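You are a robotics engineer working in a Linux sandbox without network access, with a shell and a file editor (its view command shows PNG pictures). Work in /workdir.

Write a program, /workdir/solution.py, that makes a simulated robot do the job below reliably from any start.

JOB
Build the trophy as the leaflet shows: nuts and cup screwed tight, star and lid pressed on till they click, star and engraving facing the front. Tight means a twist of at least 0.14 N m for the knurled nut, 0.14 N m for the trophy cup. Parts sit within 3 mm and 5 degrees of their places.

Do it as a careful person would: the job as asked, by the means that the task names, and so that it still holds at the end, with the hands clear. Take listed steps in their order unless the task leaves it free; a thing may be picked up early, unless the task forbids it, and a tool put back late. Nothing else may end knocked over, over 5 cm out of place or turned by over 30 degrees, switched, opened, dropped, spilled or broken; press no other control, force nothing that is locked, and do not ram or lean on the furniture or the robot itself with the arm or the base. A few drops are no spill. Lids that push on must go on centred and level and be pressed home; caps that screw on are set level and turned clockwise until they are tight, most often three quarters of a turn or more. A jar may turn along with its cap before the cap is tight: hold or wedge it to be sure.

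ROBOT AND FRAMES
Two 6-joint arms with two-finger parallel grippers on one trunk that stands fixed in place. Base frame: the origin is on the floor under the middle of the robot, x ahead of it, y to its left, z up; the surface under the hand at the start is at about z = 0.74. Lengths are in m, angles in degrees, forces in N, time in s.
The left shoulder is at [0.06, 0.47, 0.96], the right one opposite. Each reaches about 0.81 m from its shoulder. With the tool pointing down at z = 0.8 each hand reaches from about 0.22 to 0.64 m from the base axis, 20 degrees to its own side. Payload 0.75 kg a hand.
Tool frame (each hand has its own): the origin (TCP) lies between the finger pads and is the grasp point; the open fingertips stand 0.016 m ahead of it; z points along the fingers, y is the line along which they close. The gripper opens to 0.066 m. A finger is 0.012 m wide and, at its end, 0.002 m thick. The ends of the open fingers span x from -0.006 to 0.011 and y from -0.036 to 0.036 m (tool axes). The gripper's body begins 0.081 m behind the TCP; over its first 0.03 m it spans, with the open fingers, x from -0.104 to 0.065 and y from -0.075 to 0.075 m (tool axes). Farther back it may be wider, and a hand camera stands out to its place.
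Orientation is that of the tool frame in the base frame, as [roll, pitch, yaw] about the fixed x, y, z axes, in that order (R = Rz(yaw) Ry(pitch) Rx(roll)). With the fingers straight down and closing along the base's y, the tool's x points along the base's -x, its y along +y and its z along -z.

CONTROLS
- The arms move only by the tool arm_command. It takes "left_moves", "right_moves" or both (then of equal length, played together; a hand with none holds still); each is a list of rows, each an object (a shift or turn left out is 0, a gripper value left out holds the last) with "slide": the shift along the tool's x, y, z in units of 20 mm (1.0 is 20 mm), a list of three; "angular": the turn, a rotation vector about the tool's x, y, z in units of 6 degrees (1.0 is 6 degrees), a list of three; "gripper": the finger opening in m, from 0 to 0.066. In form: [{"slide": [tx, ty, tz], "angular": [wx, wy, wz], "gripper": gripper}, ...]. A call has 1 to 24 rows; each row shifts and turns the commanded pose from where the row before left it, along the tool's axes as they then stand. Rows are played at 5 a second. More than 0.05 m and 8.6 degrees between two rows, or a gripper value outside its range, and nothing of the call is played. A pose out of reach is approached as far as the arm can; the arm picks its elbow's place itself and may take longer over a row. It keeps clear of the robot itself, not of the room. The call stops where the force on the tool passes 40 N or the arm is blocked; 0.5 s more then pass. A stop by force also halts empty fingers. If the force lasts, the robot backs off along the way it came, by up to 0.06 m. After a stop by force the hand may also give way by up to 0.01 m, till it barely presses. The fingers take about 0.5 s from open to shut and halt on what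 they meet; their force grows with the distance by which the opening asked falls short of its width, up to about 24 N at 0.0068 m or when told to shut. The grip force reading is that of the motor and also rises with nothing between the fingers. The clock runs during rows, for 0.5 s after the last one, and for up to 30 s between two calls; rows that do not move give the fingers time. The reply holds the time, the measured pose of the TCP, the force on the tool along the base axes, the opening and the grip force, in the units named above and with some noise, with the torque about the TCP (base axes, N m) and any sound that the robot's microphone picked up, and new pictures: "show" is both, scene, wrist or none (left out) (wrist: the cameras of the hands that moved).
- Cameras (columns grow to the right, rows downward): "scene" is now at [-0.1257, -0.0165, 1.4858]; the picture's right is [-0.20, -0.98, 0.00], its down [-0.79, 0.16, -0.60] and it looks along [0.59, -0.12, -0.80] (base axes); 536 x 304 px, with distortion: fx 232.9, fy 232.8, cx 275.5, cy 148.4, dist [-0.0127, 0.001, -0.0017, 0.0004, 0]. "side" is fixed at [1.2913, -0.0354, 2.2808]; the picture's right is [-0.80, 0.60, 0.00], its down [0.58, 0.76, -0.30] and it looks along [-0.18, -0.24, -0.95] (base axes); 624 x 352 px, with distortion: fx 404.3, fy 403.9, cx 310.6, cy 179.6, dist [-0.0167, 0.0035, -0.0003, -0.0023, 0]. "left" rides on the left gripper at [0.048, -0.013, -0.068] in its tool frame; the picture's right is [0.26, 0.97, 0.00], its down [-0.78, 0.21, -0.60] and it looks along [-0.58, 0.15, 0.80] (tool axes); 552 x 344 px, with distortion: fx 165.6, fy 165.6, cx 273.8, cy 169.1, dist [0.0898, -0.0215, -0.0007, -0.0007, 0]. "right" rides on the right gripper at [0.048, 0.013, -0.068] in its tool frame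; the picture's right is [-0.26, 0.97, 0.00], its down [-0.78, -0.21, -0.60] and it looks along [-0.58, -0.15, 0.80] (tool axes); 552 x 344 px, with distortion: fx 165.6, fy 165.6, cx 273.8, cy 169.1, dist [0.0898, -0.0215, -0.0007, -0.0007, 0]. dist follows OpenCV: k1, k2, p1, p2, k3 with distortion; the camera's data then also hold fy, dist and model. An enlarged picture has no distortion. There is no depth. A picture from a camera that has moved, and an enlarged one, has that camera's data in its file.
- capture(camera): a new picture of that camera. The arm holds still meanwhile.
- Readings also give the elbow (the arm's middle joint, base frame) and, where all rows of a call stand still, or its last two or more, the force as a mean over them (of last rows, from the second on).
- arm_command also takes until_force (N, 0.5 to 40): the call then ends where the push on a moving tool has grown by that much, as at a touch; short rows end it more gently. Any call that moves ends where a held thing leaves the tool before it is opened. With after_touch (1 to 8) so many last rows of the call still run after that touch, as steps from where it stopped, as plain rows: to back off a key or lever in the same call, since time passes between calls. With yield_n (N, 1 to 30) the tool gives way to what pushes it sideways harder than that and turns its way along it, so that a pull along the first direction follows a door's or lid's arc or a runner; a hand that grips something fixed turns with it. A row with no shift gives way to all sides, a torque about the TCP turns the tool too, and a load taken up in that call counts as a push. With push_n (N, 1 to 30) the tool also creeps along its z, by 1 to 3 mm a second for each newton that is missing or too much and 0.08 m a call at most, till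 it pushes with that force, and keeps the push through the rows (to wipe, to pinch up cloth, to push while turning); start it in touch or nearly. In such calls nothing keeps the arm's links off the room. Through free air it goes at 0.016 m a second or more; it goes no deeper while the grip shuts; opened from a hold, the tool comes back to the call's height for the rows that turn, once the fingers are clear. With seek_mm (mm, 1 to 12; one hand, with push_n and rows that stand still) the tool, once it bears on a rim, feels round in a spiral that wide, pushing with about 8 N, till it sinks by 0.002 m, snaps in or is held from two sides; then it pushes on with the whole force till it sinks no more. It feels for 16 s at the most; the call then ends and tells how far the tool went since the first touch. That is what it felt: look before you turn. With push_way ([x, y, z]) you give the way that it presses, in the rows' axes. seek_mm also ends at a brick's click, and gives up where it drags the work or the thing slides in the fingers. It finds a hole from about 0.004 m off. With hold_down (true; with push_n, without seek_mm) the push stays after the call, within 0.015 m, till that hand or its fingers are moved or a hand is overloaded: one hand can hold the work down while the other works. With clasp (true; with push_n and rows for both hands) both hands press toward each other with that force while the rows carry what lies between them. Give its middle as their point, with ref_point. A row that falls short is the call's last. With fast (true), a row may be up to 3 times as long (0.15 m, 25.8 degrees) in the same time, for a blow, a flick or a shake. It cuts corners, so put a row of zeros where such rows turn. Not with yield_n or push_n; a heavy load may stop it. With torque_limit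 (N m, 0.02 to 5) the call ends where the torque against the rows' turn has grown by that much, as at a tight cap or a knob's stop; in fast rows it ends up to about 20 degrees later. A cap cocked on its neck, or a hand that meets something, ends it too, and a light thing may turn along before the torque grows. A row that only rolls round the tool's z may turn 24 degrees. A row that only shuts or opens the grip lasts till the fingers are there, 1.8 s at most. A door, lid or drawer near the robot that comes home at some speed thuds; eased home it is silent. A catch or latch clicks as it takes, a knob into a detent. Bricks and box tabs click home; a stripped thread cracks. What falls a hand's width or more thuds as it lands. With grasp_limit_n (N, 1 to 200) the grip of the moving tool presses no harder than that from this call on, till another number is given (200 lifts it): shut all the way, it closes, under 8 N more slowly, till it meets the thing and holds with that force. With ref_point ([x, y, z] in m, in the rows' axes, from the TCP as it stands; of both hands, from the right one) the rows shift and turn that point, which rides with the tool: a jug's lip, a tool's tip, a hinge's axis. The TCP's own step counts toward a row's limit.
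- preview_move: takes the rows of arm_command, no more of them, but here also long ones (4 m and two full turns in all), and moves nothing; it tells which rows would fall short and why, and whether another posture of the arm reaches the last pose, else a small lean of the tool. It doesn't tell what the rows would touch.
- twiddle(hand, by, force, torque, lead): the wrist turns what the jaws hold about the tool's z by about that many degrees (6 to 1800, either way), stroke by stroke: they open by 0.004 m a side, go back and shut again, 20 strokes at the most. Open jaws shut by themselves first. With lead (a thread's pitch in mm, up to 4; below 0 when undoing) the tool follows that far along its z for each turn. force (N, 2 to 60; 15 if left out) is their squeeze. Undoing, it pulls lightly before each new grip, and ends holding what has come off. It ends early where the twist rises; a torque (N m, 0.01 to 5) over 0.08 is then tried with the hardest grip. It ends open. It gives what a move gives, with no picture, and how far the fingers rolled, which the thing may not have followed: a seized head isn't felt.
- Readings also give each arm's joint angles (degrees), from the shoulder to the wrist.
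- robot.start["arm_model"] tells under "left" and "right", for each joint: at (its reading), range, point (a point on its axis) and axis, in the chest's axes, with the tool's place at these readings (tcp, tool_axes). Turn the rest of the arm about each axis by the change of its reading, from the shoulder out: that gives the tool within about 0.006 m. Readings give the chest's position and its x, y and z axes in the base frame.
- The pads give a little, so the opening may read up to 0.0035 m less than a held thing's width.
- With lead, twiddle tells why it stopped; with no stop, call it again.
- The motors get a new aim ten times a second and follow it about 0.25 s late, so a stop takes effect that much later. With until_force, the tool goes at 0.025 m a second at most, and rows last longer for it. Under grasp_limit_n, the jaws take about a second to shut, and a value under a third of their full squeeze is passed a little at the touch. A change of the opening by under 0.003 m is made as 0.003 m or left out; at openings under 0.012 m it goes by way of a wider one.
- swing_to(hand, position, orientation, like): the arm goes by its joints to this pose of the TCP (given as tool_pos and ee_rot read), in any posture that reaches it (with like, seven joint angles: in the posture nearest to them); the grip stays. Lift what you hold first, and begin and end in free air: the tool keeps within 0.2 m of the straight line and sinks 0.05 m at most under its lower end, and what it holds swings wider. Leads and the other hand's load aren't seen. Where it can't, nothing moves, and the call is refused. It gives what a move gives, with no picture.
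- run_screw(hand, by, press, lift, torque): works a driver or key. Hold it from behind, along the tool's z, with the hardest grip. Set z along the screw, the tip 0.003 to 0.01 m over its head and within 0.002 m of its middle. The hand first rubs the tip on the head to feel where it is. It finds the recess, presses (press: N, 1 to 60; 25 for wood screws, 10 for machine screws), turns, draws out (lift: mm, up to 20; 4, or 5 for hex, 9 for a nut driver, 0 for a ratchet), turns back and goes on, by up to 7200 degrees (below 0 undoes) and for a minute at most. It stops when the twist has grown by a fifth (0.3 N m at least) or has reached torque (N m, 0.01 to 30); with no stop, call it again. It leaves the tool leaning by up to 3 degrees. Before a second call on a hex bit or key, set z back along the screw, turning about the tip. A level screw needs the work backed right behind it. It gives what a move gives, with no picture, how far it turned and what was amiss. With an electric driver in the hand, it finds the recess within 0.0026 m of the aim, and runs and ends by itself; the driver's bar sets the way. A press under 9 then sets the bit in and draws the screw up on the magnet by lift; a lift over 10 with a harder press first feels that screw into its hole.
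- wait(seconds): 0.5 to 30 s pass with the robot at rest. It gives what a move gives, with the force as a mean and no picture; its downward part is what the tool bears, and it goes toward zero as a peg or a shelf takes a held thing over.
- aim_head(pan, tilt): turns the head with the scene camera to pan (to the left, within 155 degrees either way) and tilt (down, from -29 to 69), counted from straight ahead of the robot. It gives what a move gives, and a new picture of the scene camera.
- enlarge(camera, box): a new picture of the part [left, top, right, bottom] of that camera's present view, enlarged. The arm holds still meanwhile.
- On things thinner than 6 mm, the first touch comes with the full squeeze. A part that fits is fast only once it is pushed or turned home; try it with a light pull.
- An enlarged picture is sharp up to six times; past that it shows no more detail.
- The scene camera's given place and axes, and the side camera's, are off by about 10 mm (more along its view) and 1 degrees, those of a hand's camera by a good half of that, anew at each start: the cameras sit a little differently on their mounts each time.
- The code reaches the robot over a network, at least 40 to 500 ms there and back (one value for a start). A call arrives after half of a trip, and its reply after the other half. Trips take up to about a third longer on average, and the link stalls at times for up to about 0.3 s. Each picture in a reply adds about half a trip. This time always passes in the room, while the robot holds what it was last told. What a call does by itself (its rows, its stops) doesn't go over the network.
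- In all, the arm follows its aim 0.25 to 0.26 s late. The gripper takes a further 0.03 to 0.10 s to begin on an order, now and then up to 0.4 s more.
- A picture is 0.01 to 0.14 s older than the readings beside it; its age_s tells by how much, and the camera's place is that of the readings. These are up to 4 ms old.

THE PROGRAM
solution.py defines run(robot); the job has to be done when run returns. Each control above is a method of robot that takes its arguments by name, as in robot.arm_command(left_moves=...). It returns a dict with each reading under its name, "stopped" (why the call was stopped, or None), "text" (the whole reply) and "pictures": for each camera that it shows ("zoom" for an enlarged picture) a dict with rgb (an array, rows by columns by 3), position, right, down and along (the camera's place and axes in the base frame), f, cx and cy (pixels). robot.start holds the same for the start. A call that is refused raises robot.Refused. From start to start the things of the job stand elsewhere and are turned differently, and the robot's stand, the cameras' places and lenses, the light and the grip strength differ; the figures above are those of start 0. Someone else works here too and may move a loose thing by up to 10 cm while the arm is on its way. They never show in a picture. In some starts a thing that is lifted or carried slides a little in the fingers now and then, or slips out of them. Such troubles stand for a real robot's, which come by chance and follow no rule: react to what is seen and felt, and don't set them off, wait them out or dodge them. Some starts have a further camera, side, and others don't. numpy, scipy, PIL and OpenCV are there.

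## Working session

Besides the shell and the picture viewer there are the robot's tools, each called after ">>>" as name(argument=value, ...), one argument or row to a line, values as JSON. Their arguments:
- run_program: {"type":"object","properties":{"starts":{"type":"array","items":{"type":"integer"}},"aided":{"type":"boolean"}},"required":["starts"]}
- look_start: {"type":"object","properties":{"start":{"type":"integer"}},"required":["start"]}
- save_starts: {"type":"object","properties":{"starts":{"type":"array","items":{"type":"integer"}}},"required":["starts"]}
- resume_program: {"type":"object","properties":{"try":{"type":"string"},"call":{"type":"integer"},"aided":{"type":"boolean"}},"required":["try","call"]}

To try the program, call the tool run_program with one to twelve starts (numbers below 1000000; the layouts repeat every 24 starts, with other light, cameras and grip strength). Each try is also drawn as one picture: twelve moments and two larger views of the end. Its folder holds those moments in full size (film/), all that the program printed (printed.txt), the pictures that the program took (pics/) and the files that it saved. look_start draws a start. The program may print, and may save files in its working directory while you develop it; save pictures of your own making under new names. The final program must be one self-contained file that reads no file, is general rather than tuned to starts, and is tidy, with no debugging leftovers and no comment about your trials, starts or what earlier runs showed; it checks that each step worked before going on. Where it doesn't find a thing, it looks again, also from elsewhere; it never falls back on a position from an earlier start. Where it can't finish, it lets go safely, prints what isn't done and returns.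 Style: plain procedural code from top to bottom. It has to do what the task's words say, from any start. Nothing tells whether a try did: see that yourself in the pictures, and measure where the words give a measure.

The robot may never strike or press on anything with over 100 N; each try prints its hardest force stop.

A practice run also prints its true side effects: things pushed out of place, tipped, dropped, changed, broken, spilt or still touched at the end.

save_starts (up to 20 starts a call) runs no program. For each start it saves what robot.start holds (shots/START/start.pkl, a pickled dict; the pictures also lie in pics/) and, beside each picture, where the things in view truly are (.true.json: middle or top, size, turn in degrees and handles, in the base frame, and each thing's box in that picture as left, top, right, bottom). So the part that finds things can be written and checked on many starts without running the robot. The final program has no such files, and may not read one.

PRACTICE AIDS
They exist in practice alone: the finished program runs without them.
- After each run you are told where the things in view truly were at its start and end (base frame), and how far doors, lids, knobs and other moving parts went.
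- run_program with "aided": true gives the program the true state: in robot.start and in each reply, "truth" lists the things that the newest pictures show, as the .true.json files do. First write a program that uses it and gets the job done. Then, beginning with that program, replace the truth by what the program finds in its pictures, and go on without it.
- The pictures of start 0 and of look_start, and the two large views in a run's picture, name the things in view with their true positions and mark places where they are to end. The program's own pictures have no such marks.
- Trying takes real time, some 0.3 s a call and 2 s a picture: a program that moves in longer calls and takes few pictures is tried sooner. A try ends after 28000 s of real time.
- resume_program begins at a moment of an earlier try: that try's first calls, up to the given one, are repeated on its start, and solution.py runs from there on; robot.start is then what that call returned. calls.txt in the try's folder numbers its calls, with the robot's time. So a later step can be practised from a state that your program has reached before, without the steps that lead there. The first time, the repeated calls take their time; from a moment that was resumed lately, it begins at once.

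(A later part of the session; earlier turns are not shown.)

```bash
cd /workdir; cut -c1-200 runs/026_start9/printed.txt | sed -n '151,520p' | grep -v -E "   reg |glide calls|settle calls" | awk 'NR<=260' 
```

```text
 318   674   952   steer calls 1 t3 at [-1.4  0.8 -1.6 -0.2  0.3 -0.1] w [3.   3.2  3.9  0.01 0.05 0.02]
 319   675   955   steer calls 1 t2 at [ 0.7  0.5 -2.8  0.1  0.1  0.1] w [-11.1   -9.6   -3.     0.14  -0.24  -0.04]
 320   676   957   steer calls 1 t2 at [ 0.7 -0.7  3.7 -0.3  0.1  0.1] w [-9.8  -9.4  -8.1   0.27 -0.22 -0.04]
 321   678   958   steer calls 1 t2 at [ 1.6  0.2  3.2 -0.  -0.2  0.1] w [ 6.9   7.2   6.2  -0.33  0.26  0.05]
 322   679   961   steer calls 1 t3 at [ 1.3  0.1 -0.4 -0.5  0.2 -0. ] w [-14.   -13.    -0.8   -0.06   0.11   0.01]
 323   680   964   steer calls 1 t2 at [ 0.5  0.7 -0.3 -0.4  0.6  0.1] w [-13.6   -9.8    0.5   -0.09   0.02   0.  ]
 323   680   964   enter calls 6 t14 True at [ 0.5  0.7 59.7 -0.4  0.6  0.1]
 325   685   975   steer calls 1 t2 at [0.8 0.8 2.2 0.  0.2 0.1] w [-24.3  -22.    -1.5    0.26  -0.25  -0.06]
 326   686   980   steer calls 1 t5 at [ 1.   0.7 -2.3 -0.1  0.2  0.1] w [-20.5  -16.7    2.     0.17  -0.43  -0.05]
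 326   686   980   bear_down calls 1 t5 F2 at [ 1.   0.7 -0.1 -0.1  0.2  0.1] w [-20.5  -16.7    2.     0.17  -0.43  -0.05]
 326   686   980   lower calls 3 t17 at [ 1.   0.7 -0.1 -0.1  0.2  0.1]
 328   688   994   set_grip calls 1 t7 48.8 -> 49.0
 330   691  1003    fit do riser sh0.93 n141 su1 moved [ 1.2  1.1 -0.2 -0.2 -0.1  0.1] at [-130.9   -1.6  125.5] tilt 0.2 t0.0
 330   691  1003 TRUE [([0.574, 0.033, 0.885], -54.0, 0)] base [([0.56, 0.032, 0.821], -90.0, 0)]
 330   691  1006   plan_move calls 0 t3 == short column right 2.8 h18 az65 ln49 q[-5,35,116,84,47,-142] -> az39 ln50 q[45,50,52,-8,31,12] 
 332   702  1018   travel calls 2 t12 right True left [-0.9 -0.3 -0.5  0.3  0.1 -0. ]
 333   702  1019    fit locate short column sh0.93 n166 su1 moved [-0.8 -0.6  0.5  0.7 -0.2  1.4] at [-219.1 -392.5    0.6] tilt 0.6 t0.1
 333   702  1019    fit locate short column sh0.87 n166 su0 moved [ 0.4  0.6  0.1 -0.  -0.   0. ] at [-218.9 -392.     0.1] tilt 0.0 t0.0
 336   708  1026   set_grip calls 1 t2 0.0 -> 24.6
 337   711  1029 in hand [ 0.3 -0.1 -0.5  0.1  0.  -0.2]
 338   716  1036   travel calls 1 t8 right True left [-0.  -0.6  0.2  0.2 -0.2  0.1]
 340   716  1040    fit measure_held short column sh0.84 n146 su1 moved [-0.  -0.3 -0.2 -0.7  1.   0. ] at [-133.1   -3.2  202.4] tilt 0.9 t0.0
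 340   716  1040    fit measure_held short column sh0.89 n145 su0 moved [ 0.2  0.8 -0.4 -1.1  1.8 -0.4] at [-133.1   -2.2  202.2] tilt 1.7 t0.1
 340   716  1040    fit measure_held short column sh0.76 n143 su0 moved [-0.1 -0.1 -0.  -0.2  0.2  0. ] at [-132.9   -2.9  202.6] tilt 0.1 t0.0
 340   716  1040    fit aim_at deck sh0.91 n162 su1 moved [ 0.1  0.1 -0.1  0.2  0.   0.1] at [-132.1   -2.4  111.6] tilt 0.3 t0.0
 341   718  1042   steer calls 1 t2 at [ 0.6  0.3  1.9 -0.2  0.2  0.1] w [-1.   -0.9   4.8  -0.35  0.28 -0.06]
 342   720  1044   steer calls 1 t2 at [ 0.4 -0.7  0.6 -0.4  0.4 -0. ] w [-20.2  -20.1   -4.3    0.25  -0.3    0.08]
 343   721  1045   steer calls 1 t2 at [ 0.4  0.7 -0.2 -0.3  0.6  0. ] w [-4.1  -5.1   2.5  -0.36  0.28 -0.01]
 344   722  1047   steer calls 1 t2 at [ 0.4 -0.8 -5.2 -1.2  1.1 -0.1] w [-22.3  -22.8   -4.8    0.31  -0.22   0.05]
 344   722  1047   enter calls 4 t7 True at [ 0.4 -0.8 40.8 -1.2  1.1 -0.1]
 346   726  1054   steer calls 1 t2 at [-0.2 -0.3 -0.1 -0.5  0.5  0. ] w [-10.2  -10.8    2.4    0.14  -0.11   0.02]
 346   726  1054   lower calls 2 t7 at [-0.2 -0.3 -0.1 -0.5  0.5  0. ]
 348   728  1061   set_grip calls 1 t4 38.6 -> 38.6
 350   731  1065    fit do short column sh0.87 n158 su2 moved [-1.5 -0.8  0.7 -0.2 -0.4 -0.2] at [-133.5   -3.4  140.2] tilt 0.5 t0.0
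 350   731  1065 TRUE [([0.572, 0.032, 0.908], -116.0, 0)] base [([0.56, 0.032, 0.821], -90.0, 0)]
 350   731  1067   plan_move calls 0 t2 == collar right 2.8 h7 az-23 ln50 q[18,46,93,-90,32,121] -> az39 ln50 q[45,48,50,-7,33,11] 
 351   739  1076   travel calls 1 t9 right True left [-0.6  0.  -0.7 -0.  -0.1  0. ]
 352   739  1077    fit locate collar sh0.98 n137 su0 moved [-0.   0.   0.1 -0.   0.1  0.3] at [ -70.6 -424.9   -0. ] tilt 0.1 t0.0
 352   739  1077    fit locate collar sh0.97 n137 su0 moved [-0.1  0.   0.  -0.  -0.   0. ] at [ -70.7 -424.9    0. ] tilt 0.0 t0.0
 355   745  1087   set_grip calls 1 t4 0.0 -> 36.8
 356   747  1091 in hand [-0.2 -0.   0.2  0.   0.3  0. ]
 357   753  1100   travel calls 1 t9 right True left [-0.6  1.8  2.6  0.4 -0.1  0.1]
 359   753  1102    fit measure_held collar sh0.95 n110 su4 moved [-1.1 -0.8  0.2 -0.9  1.7 -0. ] at [-135.    -1.3  204.7] tilt 1.6 t0.0
 359   753  1102    fit measure_held collar sh0.96 n110 su0 moved [-1.1 -0.8  0.2 -0.9  1.8 -0.1] at [-135.1   -1.3  204.7] tilt 1.6 t0.1
 359   753  1102    fit measure_held collar sh0.70 n110 su1 moved [-0.  -0.1  0.  -0.7  1.   0. ] at [-133.9   -0.5  204.5] tilt 0.8 t0.0
 359   753  1102    fit aim_at deck sh0.83 n134 su0 moved [-0.  0. -0.  0. -0.  0.] at [-132.    -2.4  111.6] tilt 0.3 t0.0
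 360   755  1105   steer calls 1 t3 at [-1.  -0.3 -2.7 -0.5  0.5  0.2] w [ 9.6  10.    4.7  -0.27  0.34 -0.04]
 361   756  1107   steer calls 1 t2 at [-0.1  0.5 -0.8 -0.2  0.3  0.1] w [-4.4  -4.7  -6.2  -0.05  0.03 -0.04]
 362   757  1110   steer calls 1 t2 at [ 0.1 -0.1 -0.3 -0.5  0.5  0.2] w [-18.8  -18.5   -2.6    0.13  -0.19   0.  ]
 363   758  1114   steer calls 1 t4 at [ 0.7 -0.   2.1 -0.4  0.5  0.2] w [-5.   -5.5   3.1  -0.26  0.31 -0.04]
 364   760  1119   steer calls 1 t4 at [ 1.1  0.   3.3 -0.5  0.4  0.1] w [-11.7  -11.7    0.5    0.23  -0.08   0.04]
 365   761  1122   steer calls 1 t3 at [ 1.1 -1.8 -2.9 -0.8  0.7 -0. ] w [ 1.4   1.2  -8.1   0.23 -0.27  0.03]
 366   762  1123   steer calls 1 t2 at [ 1.5 -1.5 -1.  -0.6  0.5 -0.1] w [-2.   -3.   -6.9   0.    0.07  0.  ]
 367   763  1125   steer calls 1 t2 at [ 1.1  0.4  1.1 -0.2  0.2 -0.1] w [15.3  14.8  -0.7  -0.24  0.36 -0.06]
 368   764  1127   steer calls 1 t2 at [-0.3  1.   0.5 -0.4  0.4  0.2] w [11.9  12.7  -1.5   0.17 -0.25  0.02]
 369   765  1129   steer calls 1 t2 at [ 0.2  0.1  0.6 -0.4  0.5 -0.1] w [ 7.5   7.5  -4.6   0.31 -0.21  0.08]
 370   767  1132   steer calls 1 t3 at [ 0.2 -0.   0.3 -0.5  0.2  0.3] w [21.6  22.6   1.1  -0.22  0.23 -0.08]
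 371   768  1137   steer calls 1 t5 at [ 0.5 -0.1  3.  -0.3  0.5  0. ] w [-19.2  -19.5   -1.9    0.21  -0.37   0.08]
 372   769  1142   steer calls 1 t5 at [ 0.5  0.1  4.2 -0.3  0.4 -0. ] w [ -9.1  -10.2    1.1    0.15  -0.08   0.03]
 373   770  1145   steer calls 1 t3 at [-0.1  0.1  3.2 -0.1  0.2  0. ] w [11.4  11.5  -3.5   0.2  -0.29 -0.01]
 374   772  1147   steer calls 1 t2 at [ 0.1 -0.5  1.1 -0.5  0.3  0.1] w [-1.    0.2   4.4  -0.21  0.33 -0.01]
 375   773  1148   steer calls 1 t2 at [ 0.1  0.3  2.2 -0.4  0.4  0.1] w [-1.3  -1.5   4.5  -0.39  0.27 -0.02]
 376   774  1151   steer calls 1 t2 at [ 0.5  0.9  2.4 -0.2  0.   0.2] w [10.1  10.6   5.8  -0.23  0.33 -0.05]
 377   775  1155   steer calls 1 t4 at [ 0.6  0.5  4.  -0.3  0.2  0.3] w [-14.7  -13.8   -0.5    0.34  -0.41   0.06]
 378   776  1158   steer calls 1 t3 at [ 0.3 -1.3 -3.   0.1 -0.  -0. ] w [ 6.6   5.4  -5.1  -0.18  0.27 -0.03]
 379   777  1159   steer calls 1 t1 at [-0.3 -0.4 -0.1  0.3 -0.2 -0. ] w [13.1  11.5  -3.   -0.22  0.29 -0.07]
 380   778  1161   steer calls 1 t2 at [-0.4  0.7  3.9  0.6 -0.5  0.3] w [-0.1   0.3   4.4  -0.03 -0.03  0.  ]
 381   780  1163   steer calls 1 t2 at [-0.3  0.6  4.4  0.5 -0.4  0.3] w [ 4.8   4.9   5.8  -0.3   0.32 -0.04]
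 382   781  1165   steer calls 1 t2 at [ 0.1  0.1  2.8  0.4 -0.3  0.3] w [-8.   -6.3   1.9   0.1  -0.14  0.02]
 382   781  1165   enter calls 23 t63 True at [ 1.1  1.3 15.3  0.4 -0.3  0.3]
 384   784  1175   steer calls 1 t4 at [ 0.6 -0.1  2.8  0.2 -0.1  0.2] w [-12.5  -13.4   -1.2    0.25  -0.44   0.06]
 385   785  1179   steer calls 1 t4 at [ 0.7 -0.   2.6  0.2 -0.1  0.1] w [-4.8  -6.7   1.8   0.12 -0.3   0.02]
 386   786  1183   steer calls 1 t4 at [ 0.6 -0.2  2.4  0.2 -0.   0.2] w [-5.3  -6.1   1.5   0.19 -0.2   0.05]
 387   787  1188   steer calls 1 t5 at [ 0.6 -0.2  0.9  0.1  0.1 -0. ] w [-16.8  -19.3   -1.8    0.33  -0.26   0.03]
 388   788  1192   steer calls 1 t5 at [ 0.8 -0.1  2.6 -0.3 -0.1 -0. ] w [-16.2  -17.9   -0.6    0.37  -0.27   0.05]
 389   790  1197   steer calls 1 t5 at [ 0.7 -0.1 -0.3 -0.2  0.1 -0.3] w [ 3.8   1.9   4.7   0.27 -0.2   0.06]
 389   790  1197   bear_down calls 1 t5 F2 at [ 0.7 -0.1  2.3 -0.2  0.1 -0.3] w [ 3.8   1.9   4.7   0.27 -0.2   0.06]
 389   790  1197   lower calls 7 t32 at [ 0.7 -0.1  2.3 -0.2  0.1 -0.3]
 391   792  1205   set_grip calls 1 t4 50.8 -> 51.3
 393   795  1208    fit do collar sh0.98 n131 su0 moved [-0.6  0.1  0.2  0.  -0.2 -0. ] at [-132.8   -2.5  171.8] tilt 0.2 t0.0
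 393   795  1208 TRUE [([0.572, 0.032, 0.928], 74.0, 0)] base [([0.56, 0.032, 0.821], -90.0, 0)]
 393   795  1209   plan_move calls 0 t1 == cup right 3.6 h54 az45 ln55 q[19,58,60,68,25,-80] -> az69 ln54 q[36,51,38,38,49,-47] 
 394   801  1214   travel calls 1 t5 right True left [-0.6  0.6  0.9  0.3  0.1  0. ]
 395   801  1215    fit locate cup sh0.97 n215 su0 moved [-0.5  0.1 -0.2 -0.1  0.1 -2.1] at [  -9.7 -199.7    0. ] tilt 0.1 t0.1
 395   801  1215    fit locate cup sh0.97 n215 su0 moved [ 0.1  0.1 -0.  -0.  -0.   0. ] at [  -9.7 -199.6   -0. ] tilt 0.0 t0.0
 398   807  1222   set_grip calls 1 t2 0.0 -> 51.3
 399   809  1226 in hand [ 0.  -0.2  0.9  0.2 -0.2 -0.1]
 400   814  1235   travel calls 1 t9 right True left [ 0.3 -0.9  1.6 -0.  -0.5  0.2]
 402   814  1238    fit measure_held cup sh0.92 n162 su1 moved [ 0.2  0.2 -0.9 -0.5 -0.2 -0. ] at [-132.3   -3.7  203. ] tilt 0.8 t0.0
 402   814  1238    fit measure_held cup sh0.92 n162 su0 moved [ 0.2  0.3 -0.9 -0.5 -0.2 -0.4] at [-132.3   -3.7  203. ] tilt 0.8 t0.1
 402   814  1238    fit measure_held cup sh0.82 n163 su1 moved [-0.1 -0.2 -0.4 -0.4  0.  -0. ] at [-132.7   -4.1  203.5] tilt 0.5 t0.0
 402   814  1238    fit aim_at deck sh0.76 n53 su0 moved [ 0.1 -0.1 -0.   0.1 -0.   0. ] at [-131.9   -2.5  111.6] tilt 0.4 t0.0
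 403   817  1241   steer calls 1 t3 at [ 0.2 -0.4  1.6 -0.2  0.2 -0.1] w [ 2.8   0.9   6.1  -0.32  0.17  0.2 ]
 404   818  1243   steer calls 1 t2 at [ 0.5 -0.3 -0.4 -0.6 -0.  -0.3] w [10.4   6.    6.   -0.15  0.3   0.24]
 405   819  1246   steer calls 1 t4 at [-0.1 -0.9 -2.6 -0.7  0.6  0. ] w [-11.8   -8.4   -1.2   -0.04  -0.14  -0.1 ]
 405   819  1246   enter calls 3 t8 True at [-0.1 -0.9  6.4 -0.7  0.6  0. ]
 406   820  1251   steer calls 1 t5 at [-0.  -0.9 -0.1 -0.7  0.5 -0.1] w [ 0.5  -1.5   9.2  -0.26  0.2   0.22]
 406   820  1251   bear_down calls 1 t5 F3 at [-0.  -0.9  6.3 -0.7  0.5 -0.1] w [ 0.5  -1.5   9.2  -0.26  0.2   0.22]
 407   821  1256   steer calls 1 t5 at [ 0.2 -0.5 -0.  -0.6  0.5  0. ] w [-19.1  -15.3    3.9    0.35  -0.3   -0.2 ]
 407   821  1256   bear_down calls 1 t5 F4 at [ 0.2 -0.5  6.3 -0.6  0.5  0. ] w [-19.1  -15.3    3.9    0.35  -0.3   -0.2 ]
 408   824  1268   twist calls 1 t12 True w [-14.6  -19.9   -0.1    0.11  -0.09   0.21]
 410   826  1277   set_grip calls 1 t5 65.3 -> 65.3
 412   829  1280   look_at_trophy calls 1 t1 base [-146.2    -2.43   -0.3 ] yaw -0.6
 412   829  1280    fit height cup sh0.87 n214 su0 moved [ 0.5  0.3 -0.6  0.   0.1 -0. ] at [-131.7   -2.5  185.7] tilt 0.1 t0.0
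 412   829  1280 TRUE [([0.573, 0.032, 0.971], -116.0, 0)] [([0.56, 0.032, 0.821], -91.0, 0)]
 412   829  1281 left az0 ln50 q[-51,47,41,41,62,-64] 80.0 6.142285283141339
 414   837  1289   travel calls 2 t8 right True left [-0.7 -0.1  1.2  0.2  0.1 -0. ]
 416   844  1297   travel calls 2 t8 left True left [-0.8 -0.7  1.6 -0.4 -0.5 -0.1]
 417   844  1298   look_at_trophy calls 1 t1 base [-146.2    -2.43   -0.3 ] yaw -0.6
 417   844  1298    fit height cup sh0.91 n214 su1 moved [ 0.8  0.7  0.6  0.2 -0.1  0. ] at [-131.3   -2.1  186.2] tilt 0.2 t0.0
 417   844  1298 TRUE [([0.573, 0.032, 0.971], -116.0, 0)] [([0.56, 0.032, 0.821], -91.0, 0)]
 419   848  1302   steer calls 1 t1 at [ 0.   0.1 -2.8  0.5 -0.  -0.1] w [ 0.9  -0.8  -6.6  -0.04  0.07  0.01]
 420   849  1304   steer calls 1 t1 at [ 0.9 -0.4  3.7  0.  -0.5 -0.1] w [ 5.1  -8.4  -4.6   0.31  0.1   0.22]
 421   850  1305   steer calls 1 t1 at [ 0.4 -0.4  4.8 -0.5  0.3 -0.3] w [-3.4   3.9  -7.1  -0.14 -0.27 -0.19]
 423   854  1309   steer calls 1 t1 at [-0.1 -0.5  3.2 -0.4  0.3 -0.3] w [-16.    20.2   -6.1   -0.15  -0.24  -0.2 ]
 424   855  1310   steer calls 1 t1 at [ 0.1 -0.4  1.9 -0.3  0.4 -0.2] w [-17.3   22.7   -4.4   -0.26  -0.03  -0.21]
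 425   856  1311   steer calls 1 t1 at [ 0.1 -0.5  1.5 -0.7  1.  -0.3] w [-15.2   19.    -5.1   -0.15  -0.24  -0.17]
 426   861  1323   quick_stroke calls 1 t12 True [ 1.2 -0.1  3.5 -0.2 -0.1 -0.3]
 427   861  1325   look_at_trophy calls 1 t1 base [-146.2    -2.43   -0.3 ] yaw -0.6
 427   861  1325    fit height cup sh0.62 n236 su3 moved [-0.4 -0.6  0.3  0.2  0.4 -0. ] at [-132.8   -3.3  186.6] tilt 0.5 t0.0
 427   861  1325 TRUE [([0.576, 0.033, 0.971], 172.0, 0)] [([0.563, 0.034, 0.821], -93.0, 0)]
 428   865  1335   quick_stroke calls 1 t11 True [-0.3  0.9  1.8  0.1 -0.2 -0.2]
 429   865  1337   look_at_trophy calls 1 t1 base [-146.2    -2.43   -0.3 ] yaw -0.6
 429   865  1337    fit height cup sh0.65 n238 su1 moved [ 0.   0.2  0.2  0.   0.3 -0. ] at [-132.3   -2.6  186.8] tilt 0.3 t0.0
 429   865  1337 TRUE [([0.576, 0.033, 0.971], 94.0, 0)] [([0.563, 0.034, 0.821], -93.0, 0)]
 430   870  1347   quick_stroke calls 1 t11 True [-0.1 -0.1 -1.9  0.1  0.1 -0.3]
 431   870  1349   look_at_trophy calls 1 t1 base [-146.2    -2.43   -0.3 ] yaw -0.6
 431   870  1349    fit height cup sh0.65 n238 su1 moved [ 1.  -0.3 -0.3  0.   0.2  0. ] at [-131.3   -3.1  186.5] tilt 0.2 t0.0
 431   870  1349 TRUE [([0.578, 0.034, 0.971], 24.0, 0)] [([0.566, 0.035, 0.821], -95.0, 0)]
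 432   874  1362   quick_stroke calls 1 t13 True [-1.1  0.3 -3.4  0.2  0.4  0.2]
 433   878  1373   quick_stroke calls 1 t11 True [ 1.2  0.5 -1.5  0.   0.1 -0.1]
 434   882  1389   quick_stroke calls 1 t16 True [-0.5  0.6 -0.5  0.2  0.2  0. ]
 435   886  1403   quick_stroke calls 1 t14 True [-0.1 -0.6  0.2  0.  -0.2  0. ]
 436   891  1416   quick_stroke calls 1 t13 True [ 0.6 -0.2 -0.2  0.1  0.1 -0. ]
 437   891  1417   look_at_trophy calls 1 t1 base [-146.2    -2.43   -0.3 ] yaw -0.6
 437   891  1417    fit height cup sh0.57 n238 su3 moved [-0.4 -0.4  0.6 -0.2  0.4 -0. ] at [-132.8   -3.4  187. ] tilt 0.5 t0.0
 437   891  1417 TRUE [([0.59, 0.034, 0.97], 171.0, 0)] [([0.578, 0.037, 0.821], -104.0, 0)]
 438   894  1426 TEXT stopped in row 5 (left hand): the held thing left the tool; the commanded pose is now the measured one
 438   894  1426 STOPPED stopped in row 5 (left hand): the held thing left the tool; the commanded pose is now the measured one
 439   895  1429   quick_stroke calls 2 t12 False [ 11.5  14.3  11.6   0.1  -1.2 -54.2]
 440   899  1445   quick_stroke calls 1 t16 True [-0.1  0.9 -1.1  0.1  0.  -0.2]
 441   903  1459   quick_stroke calls 1 t14 True [-1.  -0.4 -1.4  0.2  0.4  0.4]
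 442   907  1468   quick_stroke calls 1 t9 True [ 1.  -0.1 -1.2  0.1  0.2 -0.1]
 443   911  1479   quick_stroke calls 1 t11 True [-0.9  0.1  0.1 -0.1  0.1 -0.2]
 444   911  1481   look_at_trophy calls 1 t1 base [-146.2    -2.43   -0.3 ] yaw -0.6
 444   911  1481    fit height cup sh0.34 n238 su1 moved [-1.1  0.1  0.4 -0.  -0.1 -0. ] at [-133.2   -2.8  187.4] tilt 0.1 t0.0
 444   911  1481 TRUE [([0.613, 0.034, 0.97], 112.0, 0)] [([0.602, 0.04, 0.821], -119.0, 0)]
 445   916  1493   quick_stroke calls 1 t12 True [ 0.7  1.7  0.3  0.   0.  -0.2]
 446   920  1504   quick_stroke calls 1 t11 True [-0.4 -0.5  0.1 -0.  -0.1  0.5]
 447   924  1513   quick_stroke calls 1 t9 True [ 0.  -0.7 -0.2  0.   0.   0.2]
 448   928  1525   quick_stroke calls 1 t12 True [ 0.2 -0.7 -0.1 -0.  -0.2 -0.2]
 449   932  1539   quick_stroke calls 1 t14 True [-1.1  0.7  0.8 -0.  -0.2 -0. ]
 450   932  1541   look_at_trophy calls 1 t2 base [-146.2    -2.43   -0.3 ] yaw -0.6
 450   932  1541    fit height cup sh0.33 n238 su0 moved [-0.4  0.5  0.1 -0.1 -0.  -0. ] at [-132.5   -2.4  187.5] tilt 0.1 t0.0
 450   932  1541 TRUE [([0.613, 0.033, 0.97], 34.0, 0)] [([0.602, 0.04, 0.821], -119.0, 0)]
 451   936  1553   quick_stroke calls 1 t12 True [ 1.2  0.1 -1.2  0.1  0.2  0.1]
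 452   940  1566   quick_stroke calls 1 t12 True [-0.3 -0.9 -1.1 -0.  -0.2 -0.2]
 453   944  1578   quick_stroke calls 1 t12 True [ 0.4  0.4  1.2 -0.1  0.2 -0.2]
 454   948  1591   quick_stroke calls 1 t13 True [-0.5  1.3  0.8 -0.1  0.   0.3]
 455   952  1604   quick_stroke calls 1 t13 True [ 0.7 -0.5 -0.6  0.2 -0.2 -0.1]
 456   952  1606   look_at_trophy calls 1 t2 base [-146.2    -2.43   -0.3 ] yaw -0.6
 456   952  1606    fit height cup sh0.41 n237 su2 moved [-0.1  0.1  0.2 -0.2  0.4 -0. ] at [-132.5   -2.9  187.7] tilt 0.5 t0.0
 456   952  1606 TRUE [([0.613, 0.033, 0.97], 34.0, 0)] [([0.602, 0.04, 0.821], -119.0, 0)]
 457   957  1619   quick_stroke calls 1 t13 True [ 0.7  0.1  0.8  0.2  0.2 -0.1]
 458   961  1631   quick_stroke calls 1 t13 True [-0.2 -0.3  0.2 -0.3 -0.3 -0. ]
 459   965  1644   quick_stroke calls 1 t12 True [ 0.1  0.5 -0.3  0.   0.3 -0. ]
 460   969  1656   quick_stroke calls 1 t12 True [-0.9 -0.6 -0.6 -0.  -0.3 -0. ]
 461   973  1670   quick_stroke calls 1 t13 True [-0.6 -0.9 -0.5  0.  -0.  -0. ]
 462   973  1671   look_at_trophy calls 1 t2 base [-146.2    -2.43   -0.3 ] yaw -0.6
 462   973  1671    fit height cup sh0.37 n238 su1 moved [-0.5 -0.4  0.6 -0.1  0.2 -0. ] at [-132.7   -3.3  188.3] tilt 0.3 t0.0
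 462   973  1671 TRUE [([0.614, 0.033, 0.97], 38.0, 0)] [([0.602, 0.04, 0.821], -119.0, 0)]
 463   978  1684   quick_stroke calls 1 t13 True [ 0.5  0.5 -0.1  0.1  0.3  0.2]
 464   982  1698   quick_stroke calls 1 t13 True [ 0.5  0.2  0.8 -0.  -0.2  0.2]
 465   986  1712   quick_stroke calls 1 t14 True [ 0.5 -0.9  0.5 -0.1  0.1 -0.1]
 466   990  1725   quick_stroke calls 1 t13 True [-0.8  0.4  0.6  0.1  0.1 -0.1]
 467   994  1739   quick_stroke calls 1 t14 True [-0.5  0.5 -1.   0.  -0.2 -0. ]
 468   994  1741   look_at_trophy calls 1 t2 base [-146.2    -2.43   -0.3 ] yaw -0.6
 468   994  1741    fit height cup sh0.42 n238 su2 moved [ 0.3  0.6 -0.2 -0.2  0.4  0. ] at [-132.    -2.4  188.1] tilt 0.5 t0.0
 468   994  1741 TRUE [([0.614, 0.033, 0.97], 35.0, 0)] [([0.603, 0.04, 0.821], -119.0, 0)]
 469   998  1753   quick_stroke calls 1 t13 True [-0.1  0.1  0.1 -0.   0.2  0.1]
 470  1002  1766   quick_stroke calls 1 t13 True [ 1.   0.6 -0.8 -0.  -0.2  0. ]
 471  1007  1779   quick_stroke calls 1 t13 True [-0.7  0.4  0.4 -0.1  0.2 -0.1]
 472  1010  1791   quick_stroke calls 1 t12 True [-0.  -0.2  0.1  0.   0.  -0.1]
 473  1015  1803   quick_stroke calls 1 t12 True [ 0.3 -0.3  0.2 -0.1 -0.2 -0.1]
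 474  1015  1804   look_at_trophy calls 1 t1 base [-146.2    -2.43   -0.3 ] yaw -0.6
 474  1015  1804    fit height cup sh0.37 n238 su0 moved [-0.5 -0.1 -0.1 -0.1  0.1 -0. ] at [-132.7   -3.   188. ] tilt 0.2 t0.0
 474  1015  1804 TRUE [([0.614, 0.033, 0.97], 5.0, 0)] [([0.603, 0.039, 0.821], -119.0, 0)]
 475  1019  1817   quick_stroke calls 1 t13 True [ 0.6 -0.2 -0.2 -0.1  0.2 -0. ]
 476  1023  1830   quick_stroke calls 1 t13 True [-0.3 -0.9  0.8  0.  -0.2  0. ]
 477  1027  1844   quick_stroke calls 1 t13 True [ 0.3  0.7 -0.4  0.   0.2 -0.1]
 478  1031  1856   quick_stroke calls 1 t12 True [-0.2  0.  -1.1  0.1  0.1 -0.1]
 479  1036  1870   quick_stroke calls 1 t14 True [-0.4 -0.3  0.2  0.1  0.   0.1]
 480  1036  1872   look_at_trophy calls 1 t2 base [-146.2    -2.43   -0.3 ] yaw -0.6
 480  1036  1872    fit height cup sh0.37 n238 su1 moved [-0.8  0.  -0.1 -0.1  0.1 -0. ] at [-133.    -2.9  187.9] tilt 0.2 t0.0
 480  1036  1872 TRUE [([0.615, 0.033, 0.969], -53.0, 0)] [([0.603, 0.039, 0.821], -119.0, 0)]
 481  1037  1873   set_grip calls 1 t2 48.5 -> 48.1
 482  1042  1884   twist calls 1 t11 True w [-21.3   13.6   -3.3   -0.04  -0.25   0.18]
 482  1042  1884 turned [  1.4   7.6  -4.7   0.1   1.1 -54.7]
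 483  1042  1887 TRUE [([0.621, 0.029, 0.97], -53.0, 2)] [([0.605, 0.038, 0.822], -119.0, 2)]
 484  1043  1891   set_grip calls 1 t5 66.0 -> 65.8
 486  1049  1906   set_grip calls 1 t1 48.5 -> 49.0
 487  1053  1919   twist calls 1 t13 True w [-22.    14.1   -2.9   -0.09  -0.27   0.21]
 487  1053  1919 turned [  2.5   6.7  -4.9  -0.2   0.7 -54.5]
 488  1053  1921 TRUE [([0.621, 0.029, 0.97], -54.0, 2)] [([0.605, 0.038, 0.822], -119.0, 2)]
 489  1055  1926   set_grip calls 1 t5 66.0 -> 65.8
 491  1061  1939   set_grip calls 1 t1 48.5 -> 48.7
 492  1065  1949   twist calls 1 t10 True w [-21.3   13.9   -3.9   -0.04  -0.26   0.18]
 492  1065  1949 turned [  3.2   7.2  -4.5   0.3   0.7 -54.7]
 493  1065  1952 TRUE [([0.621, 0.029, 0.97], -56.0, 2)] [([0.605, 0.038, 0.822], -119.0, 2)]
 494  1066  1957   set_grip calls 1 t5 66.0 -> 65.5
 496  1072  1970   set_grip calls 1 t1 48.5 -> 48.7
 497  1077  1982   twist calls 1 t13 True w [-21.2   14.    -3.8   -0.06  -0.27   0.24]
 497  1077  1982 turned [  1.8   7.1  -4.    0.1   0.8 -54.5]
 498  1077  1984 TRUE [([0.621, 0.029, 0.97], -58.0, 2)] [([0.605, 0.038, 0.822], -119.0, 2)]
 499  1078  1989   set_grip calls 1 t5 66.0 -> 65.5
 501  1084  2002   set_grip calls 1 t1 48.5 -> 48.7
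 502  1089  2013   twist calls 1 t11 True w [-21.6   14.2   -3.    -0.03  -0.26   0.22]
 502  1089  2013 turned [  0.8   8.1  -5.2   0.    0.8 -54.4]
 503  1089  2015 TRUE [([0.619, 0.03, 0.97], -57.0, 1)] [([0.605, 0.038, 0.822], -119.0, 1)]
 504  1090  2020   set_grip calls 1 t5 66.0 -> 65.5
 506  1097  2034   set_grip calls 1 t2 0.0 -> 0.0
 507  1098  2035   twist calls 1 t1 True w [ 17.2  -22.5    3.1    0.21   0.07   0.17]
 507  1098  2035 turned [-0.3 -0.5  3.5 -0.4 -0.6 -4.4]
 508  1098  2036 TRUE [([0.615, 0.032, 0.969], -57.0, 0)] [([0.603, 0.039, 0.821], -119.0, 0)]
 509  1099  2038   twist calls 1 t1 True w [ 17.7  -23.     2.2    0.22   0.07   0.18]
 509  1099  2038 turned [ 0.5 -1.6  6.7 -1.1 -0.6 -8.5]
 510  1099  2039 TRUE [([0.615, 0.032, 0.969], -57.0, 0)] [([0.603, 0.039, 0.821], -119.0, 0)]
 511  1100  2040   twist calls 1 t2 True w [ 17.2  -21.3    2.5    0.19   0.05   0.16]
 511  1100  2040 turned [  0.4  -2.5   8.7  -1.6  -0.9 -12.4]
 512  1100  2042 TRUE [([0.615, 0.032, 0.969], -57.0, 0)] [([0.603, 0.039, 0.821], -119.0, 0)]
 513  1102  2043   twist calls 1 t1 True w [ 17.6  -21.8    1.8    0.24   0.11   0.19]
 513  1102  2043 turned [  1.2  -2.7  11.9  -2.2  -0.9 -16.2]
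 514  1102  2044 TRUE [([0.615, 0.032, 0.969], -57.0, 0)] [([0.603, 0.039, 0.821], -119.0, 0)]
 515  1103  2045   twist calls 1 t1 True w [ 17.7  -19.9    2.     0.28   0.12   0.2 ]
 515  1103  2045 turned [  1.7  -3.5  14.2  -2.5  -1.1 -20. ]
 516  1103  2047 TRUE [([0.615, 0.032, 0.969], -57.0, 0)] [([0.603, 0.039, 0.821], -119.0, 0)]
 517  1104  2048   twist calls 1 t1 True w [ 17.1  -20.3    2.     0.27   0.2    0.1 ]
 517  1104  2048 turned [  2.5  -3.7  16.2  -2.9  -1.2 -23.9]
 518  1104  2049 TRUE [([0.615, 0.032, 0.969], -57.0, 0)] [([0.603, 0.039, 0.821], -119.0, 0)]
 520  1107  2052   set_grip calls 1 t2 66.0 -> 66.1
 522  1110  2057   look_at_trophy calls 1 t2 base [-146.2    -2.43   -0.3 ] yaw -0.6
 522  1110  2057    fit height cup sh0.26 n153 su0 moved [-0.1 -0.4 -0.3 -0.  -0.   0. ] at [-132.3   -3.3  187.6] tilt 0.0 t0.0
 522  1110  2057 TRUE [([0.615, 0.032, 0.969], -57.0, 0)] [([0.603, 0.039, 0.821], -119.0, 0)]
 522  1110  2058   plan_move calls 0 t1 == lid right 3.0 h28 az2 ln64 q[25,54,82,-128,29,143] -> az69 ln65 q[35,45,47,53,41,-59] 
 524  1118  2066   travel calls 2 t9 left True left [ 0.2 -0.5  1.3 -0.1 -0.1  0. ]
 526  1125  2075   travel calls 2 t8 right True left [-3.2  0.  -3.1  0.2  0.5 -0.3]
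 527  1125  2076    fit locate lid sh0.92 n209 su0 moved [ 0.5  0.2  0.1  0.1 -0.2 -0.6] at [ -19.1 -286.6    0.1] tilt 0.1 t0.1
 527  1125  2076    fit locate lid sh0.92 n209 su0 moved [ 0.1 -0.   0.  -0.  -0.  -0. ] at [ -19.1 -286.6    0. ] tilt 0.0 t0.0
 529  1129  2080   steer calls 1 t1 at [ 0.4  0.4 -0.2 -0.   0.   0.3] w [-1.4   0.8   1.9   0.03  0.12  0.01]
 531  1132  2085   set_grip calls 1 t3 0.0 -> 14.5
 532  1134  2089 in hand [ 0.1 -0.1  1.3 -0.1 -0.1 -0.2]
 534  1144  2105   travel calls 2 t16 right True left [ 0.  -1.2  2.6  0.2  0.1 -0.1]
 536  1144  2109    fit measure_held lid sh0.84 n170 su1 moved [ 0.1  0.7 -0.4  1.2 -0.1  0. ] at [-133.    -3.   268.3] tilt 1.5 t0.0
 536  1144  2109    fit measure_held lid sh0.84 n170 su0 moved [ 0.2  0.7 -0.4  1.3 -0.   0.4] at [-132.9   -3.   268.3] tilt 1.6 t0.1
 536  1144  2109    fit measure_held lid sh0.77 n168 su1 moved [ 0.   0.2 -0.5  0.5 -0.1 -0. ] at [-133.1   -3.8  268.2] tilt 0.8 t0.0
 536  1144  2109    fit aim_at cup sh0.13 n238 su0 moved [ 0.2  0.2  0.2  0.   0.  -0. ] at [-131.9   -2.6  187.7] tilt 0.0 t0.0
 537  1146  2111   steer calls 1 t2 at [ 0.5 -0.9  3.7  0.2 -0.   0.1] w [ 6.6   2.5   6.1  -0.13  0.27  0.31]
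 538  1148  2113   steer calls 1 t2 at [ 1.2 -1.2 -3.3 -0.6  0.1 -0.1] w [-12.6   -9.2   -1.3    0.18  -0.07  -0.18]
 539  1149  2115   steer calls 1 t2 at [-0.2 -0.2 -1.1  0.4  0.7  0.4] w [-17.3  -10.2   -3.3    0.03  -0.24  -0.29]
 540  1150  2117   steer calls 1 t3 at [-0.3  0.9  1.  -0.4  0.3 -0.1] w [-3.9  -4.9   0.8  -0.09  0.26  0.34]
```

```bash
cd /workdir; ls runs/026_start9 runs/026_start9/film | head -70; cut -c1-200 runs/026_start9/printed.txt | tail -28
```

```text
runs/026_start9:
calls.pkl
calls.txt
film
film.png
look_0236.pkl
look_0238.pkl
look_0243.pkl
look_0245.pkl
look_0247.pkl
look_0253.pkl
look_0259.pkl
look_0265.pkl
look_0271.pkl
look_0277.pkl
look_0280.pkl
look_0282.pkl
look_0284.pkl
look_0307.pkl
look_0309.pkl
look_0317.pkl
look_0330.pkl
look_0333.pkl
look_0340.pkl
look_0350.pkl
look_0352.pkl
look_0359.pkl
look_0393.pkl
look_0395.pkl
look_0402.pkl
look_0412.pkl
look_0417.pkl
look_0427.pkl
look_0429.pkl
look_0431.pkl
look_0437.pkl
look_0444.pkl
look_0450.pkl
look_0456.pkl
look_0462.pkl
look_0468.pkl
look_0474.pkl
look_0480.pkl
look_0522.pkl
look_0527.pkl
look_0536.pkl
look_0553.pkl
o_0236_001.jpg
o_0236_002.jpg
o_0238_003.jpg
o_0238_004.jpg
o_0243_005.jpg
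o_0243_006.jpg
o_0245_007.jpg
o_0245_008.jpg
o_0247_009.jpg
o_0247_010.jpg
o_0253_011.jpg
o_0253_012.jpg
o_0259_013.jpg
o_0259_014.jpg
o_0265_015.jpg
o_0265_016.jpg
o_0271_017.jpg
o_0271_018.jpg
o_0277_019.jpg
o_0277_020.jpg
o_0280_021.jpg
o_0280_022.jpg
o_0282_023.jpg
 541  1151  2120   enter calls 5 t11 True at [ 0.3  1.6  2.3 -0.4  0.6  0.1]
 542  1152  2125   steer calls 1 t5 at [-0.2  2.  -0.7  0.1  0.7  0.7] w [-10.3   -5.3    7.9    0.27  -0.41  -0.31]
 542  1152  2125   bear_down calls 1 t5 F6 at [-0.2  2.   1.7  0.1  0.7  0.7] w [-10.3   -5.3    7.9    0.27  -0.41  -0.31]
 543  1153  2130   steer calls 1 t5 at [-1.1  2.1 -1.1 -0.1  0.5  1.2] w [-8.7  -5.5  14.8   0.28 -0.53 -0.38]
 543  1153  2130   bear_down calls 1 t5 F12 at [-1.1  2.1  0.6 -0.1  0.5  1.2] w [-8.7  -5.5  14.8   0.28 -0.53 -0.38]
 544  1154  2136   steer calls 1 t5 at [-2.5  2.9 -2.3 -0.2  0.6  1.5] w [ 4.4   4.5  22.7   0.06 -0.45 -0.22]
 544  1154  2136   bear_down calls 1 t5 F16 at [-2.5  2.9 -1.7 -0.2  0.6  1.5] w [ 4.4   4.5  22.7   0.06 -0.45 -0.22]
 545  1156  2141   steer calls 1 t5 at [-9.4  7.7 -9.4 -0.9  1.   2.9] w [ 7.1   8.   27.5  -0.11 -0.5   0.08]
 545  1156  2141   bear_down calls 1 t5 F20 at [ -9.4   7.7 -11.1  -0.9   1.    2.9] w [ 7.1   8.   27.5  -0.11 -0.5   0.08]
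 546  1157  2146   steer calls 1 t5 at [-10.1   6.3  -1.5  -1.2  -0.5   2.3] w [16.2  15.2  26.   -0.12 -0.49  0.32]
 546  1157  2146   bear_down calls 1 t5 F24 at [-10.1   6.3 -12.5  -1.2  -0.5   2.3] w [16.2  15.2  26.   -0.12 -0.49  0.32]
 547  1158  2151   steer calls 1 t5 at [-10.7   9.   -1.5  -1.5  -1.1   1.9] w [-2.6   1.8  36.1  -0.11 -0.56  0.2 ]
 547  1158  2151   bear_down calls 1 t5 F28 at [-10.7   9.  -14.   -1.5  -1.1   1.9] w [-2.6   1.8  36.1  -0.11 -0.56  0.2 ]
 548  1159  2158 TEXT stops so far: 1, the hardest at 40 N | stopped in row 2 (right hand): the force on the tool passed its limit at 40 N (the readings are from after the stop); the commanded pose is
 548  1159  2158 STOPPED stopped in row 2 (right hand): the force on the tool passed its limit at 40 N (the readings are from after the stop); the commanded pose is now the measured one
 549  1160  2163 TEXT stops so far: 1, the hardest at 40 N
 549  1160  2163   steer calls 2 t12 at [-16.1   9.2 -37.3  -3.3   1.2   3.1] w [-7.5  -5.2  -1.1   0.04  0.1   0.13]
 549  1160  2163   bear_down calls 2 t12 F31 at [-16.1   9.2 -51.4  -3.3   1.2   3.1] w [-7.5  -5.2  -1.1   0.04  0.1   0.13]
 550  1161  2166 TEXT stops so far: 1, the hardest at 40 N
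 551  1163  2170 TEXT stops so far: 1, the hardest at 40 N
 551  1163  2170   set_grip calls 1 t4 28.5 -> 28.4
 552  1165  2174 TEXT stops so far: 1, the hardest at 40 N
 552  1165  2174   glide calls 1 t4 left [ 0.3  2.1 -0.9  0.2 -0.2  0.2]
 553  1165  2175    reg sh0.00 n0 su0 corr [0. 0. 0. 0. 0. 0.] sd [0.54 0.54 0.52] tries 100 t0.0
 553  1165  2175    reg sh0.00 n0 su0 corr [0. 0. 0. 0. 0. 0.] sd [2.43 2.43 2.42] tries 352 t0.0
 553  1165  2176    fit do lid sh0.27 n112 su0 moved [ 0.3 -0.2 -0.   0.3  0.1  0. ] at [-131.8   -3.   247.8] tilt 0.3 t0.0
 553  1165  2176 TRUE [([0.498, 0.123, 0.771], -72.0, 0)] base [([0.604, 0.039, 0.821], -119.0, 0)]
 553  1165  2176 end
```

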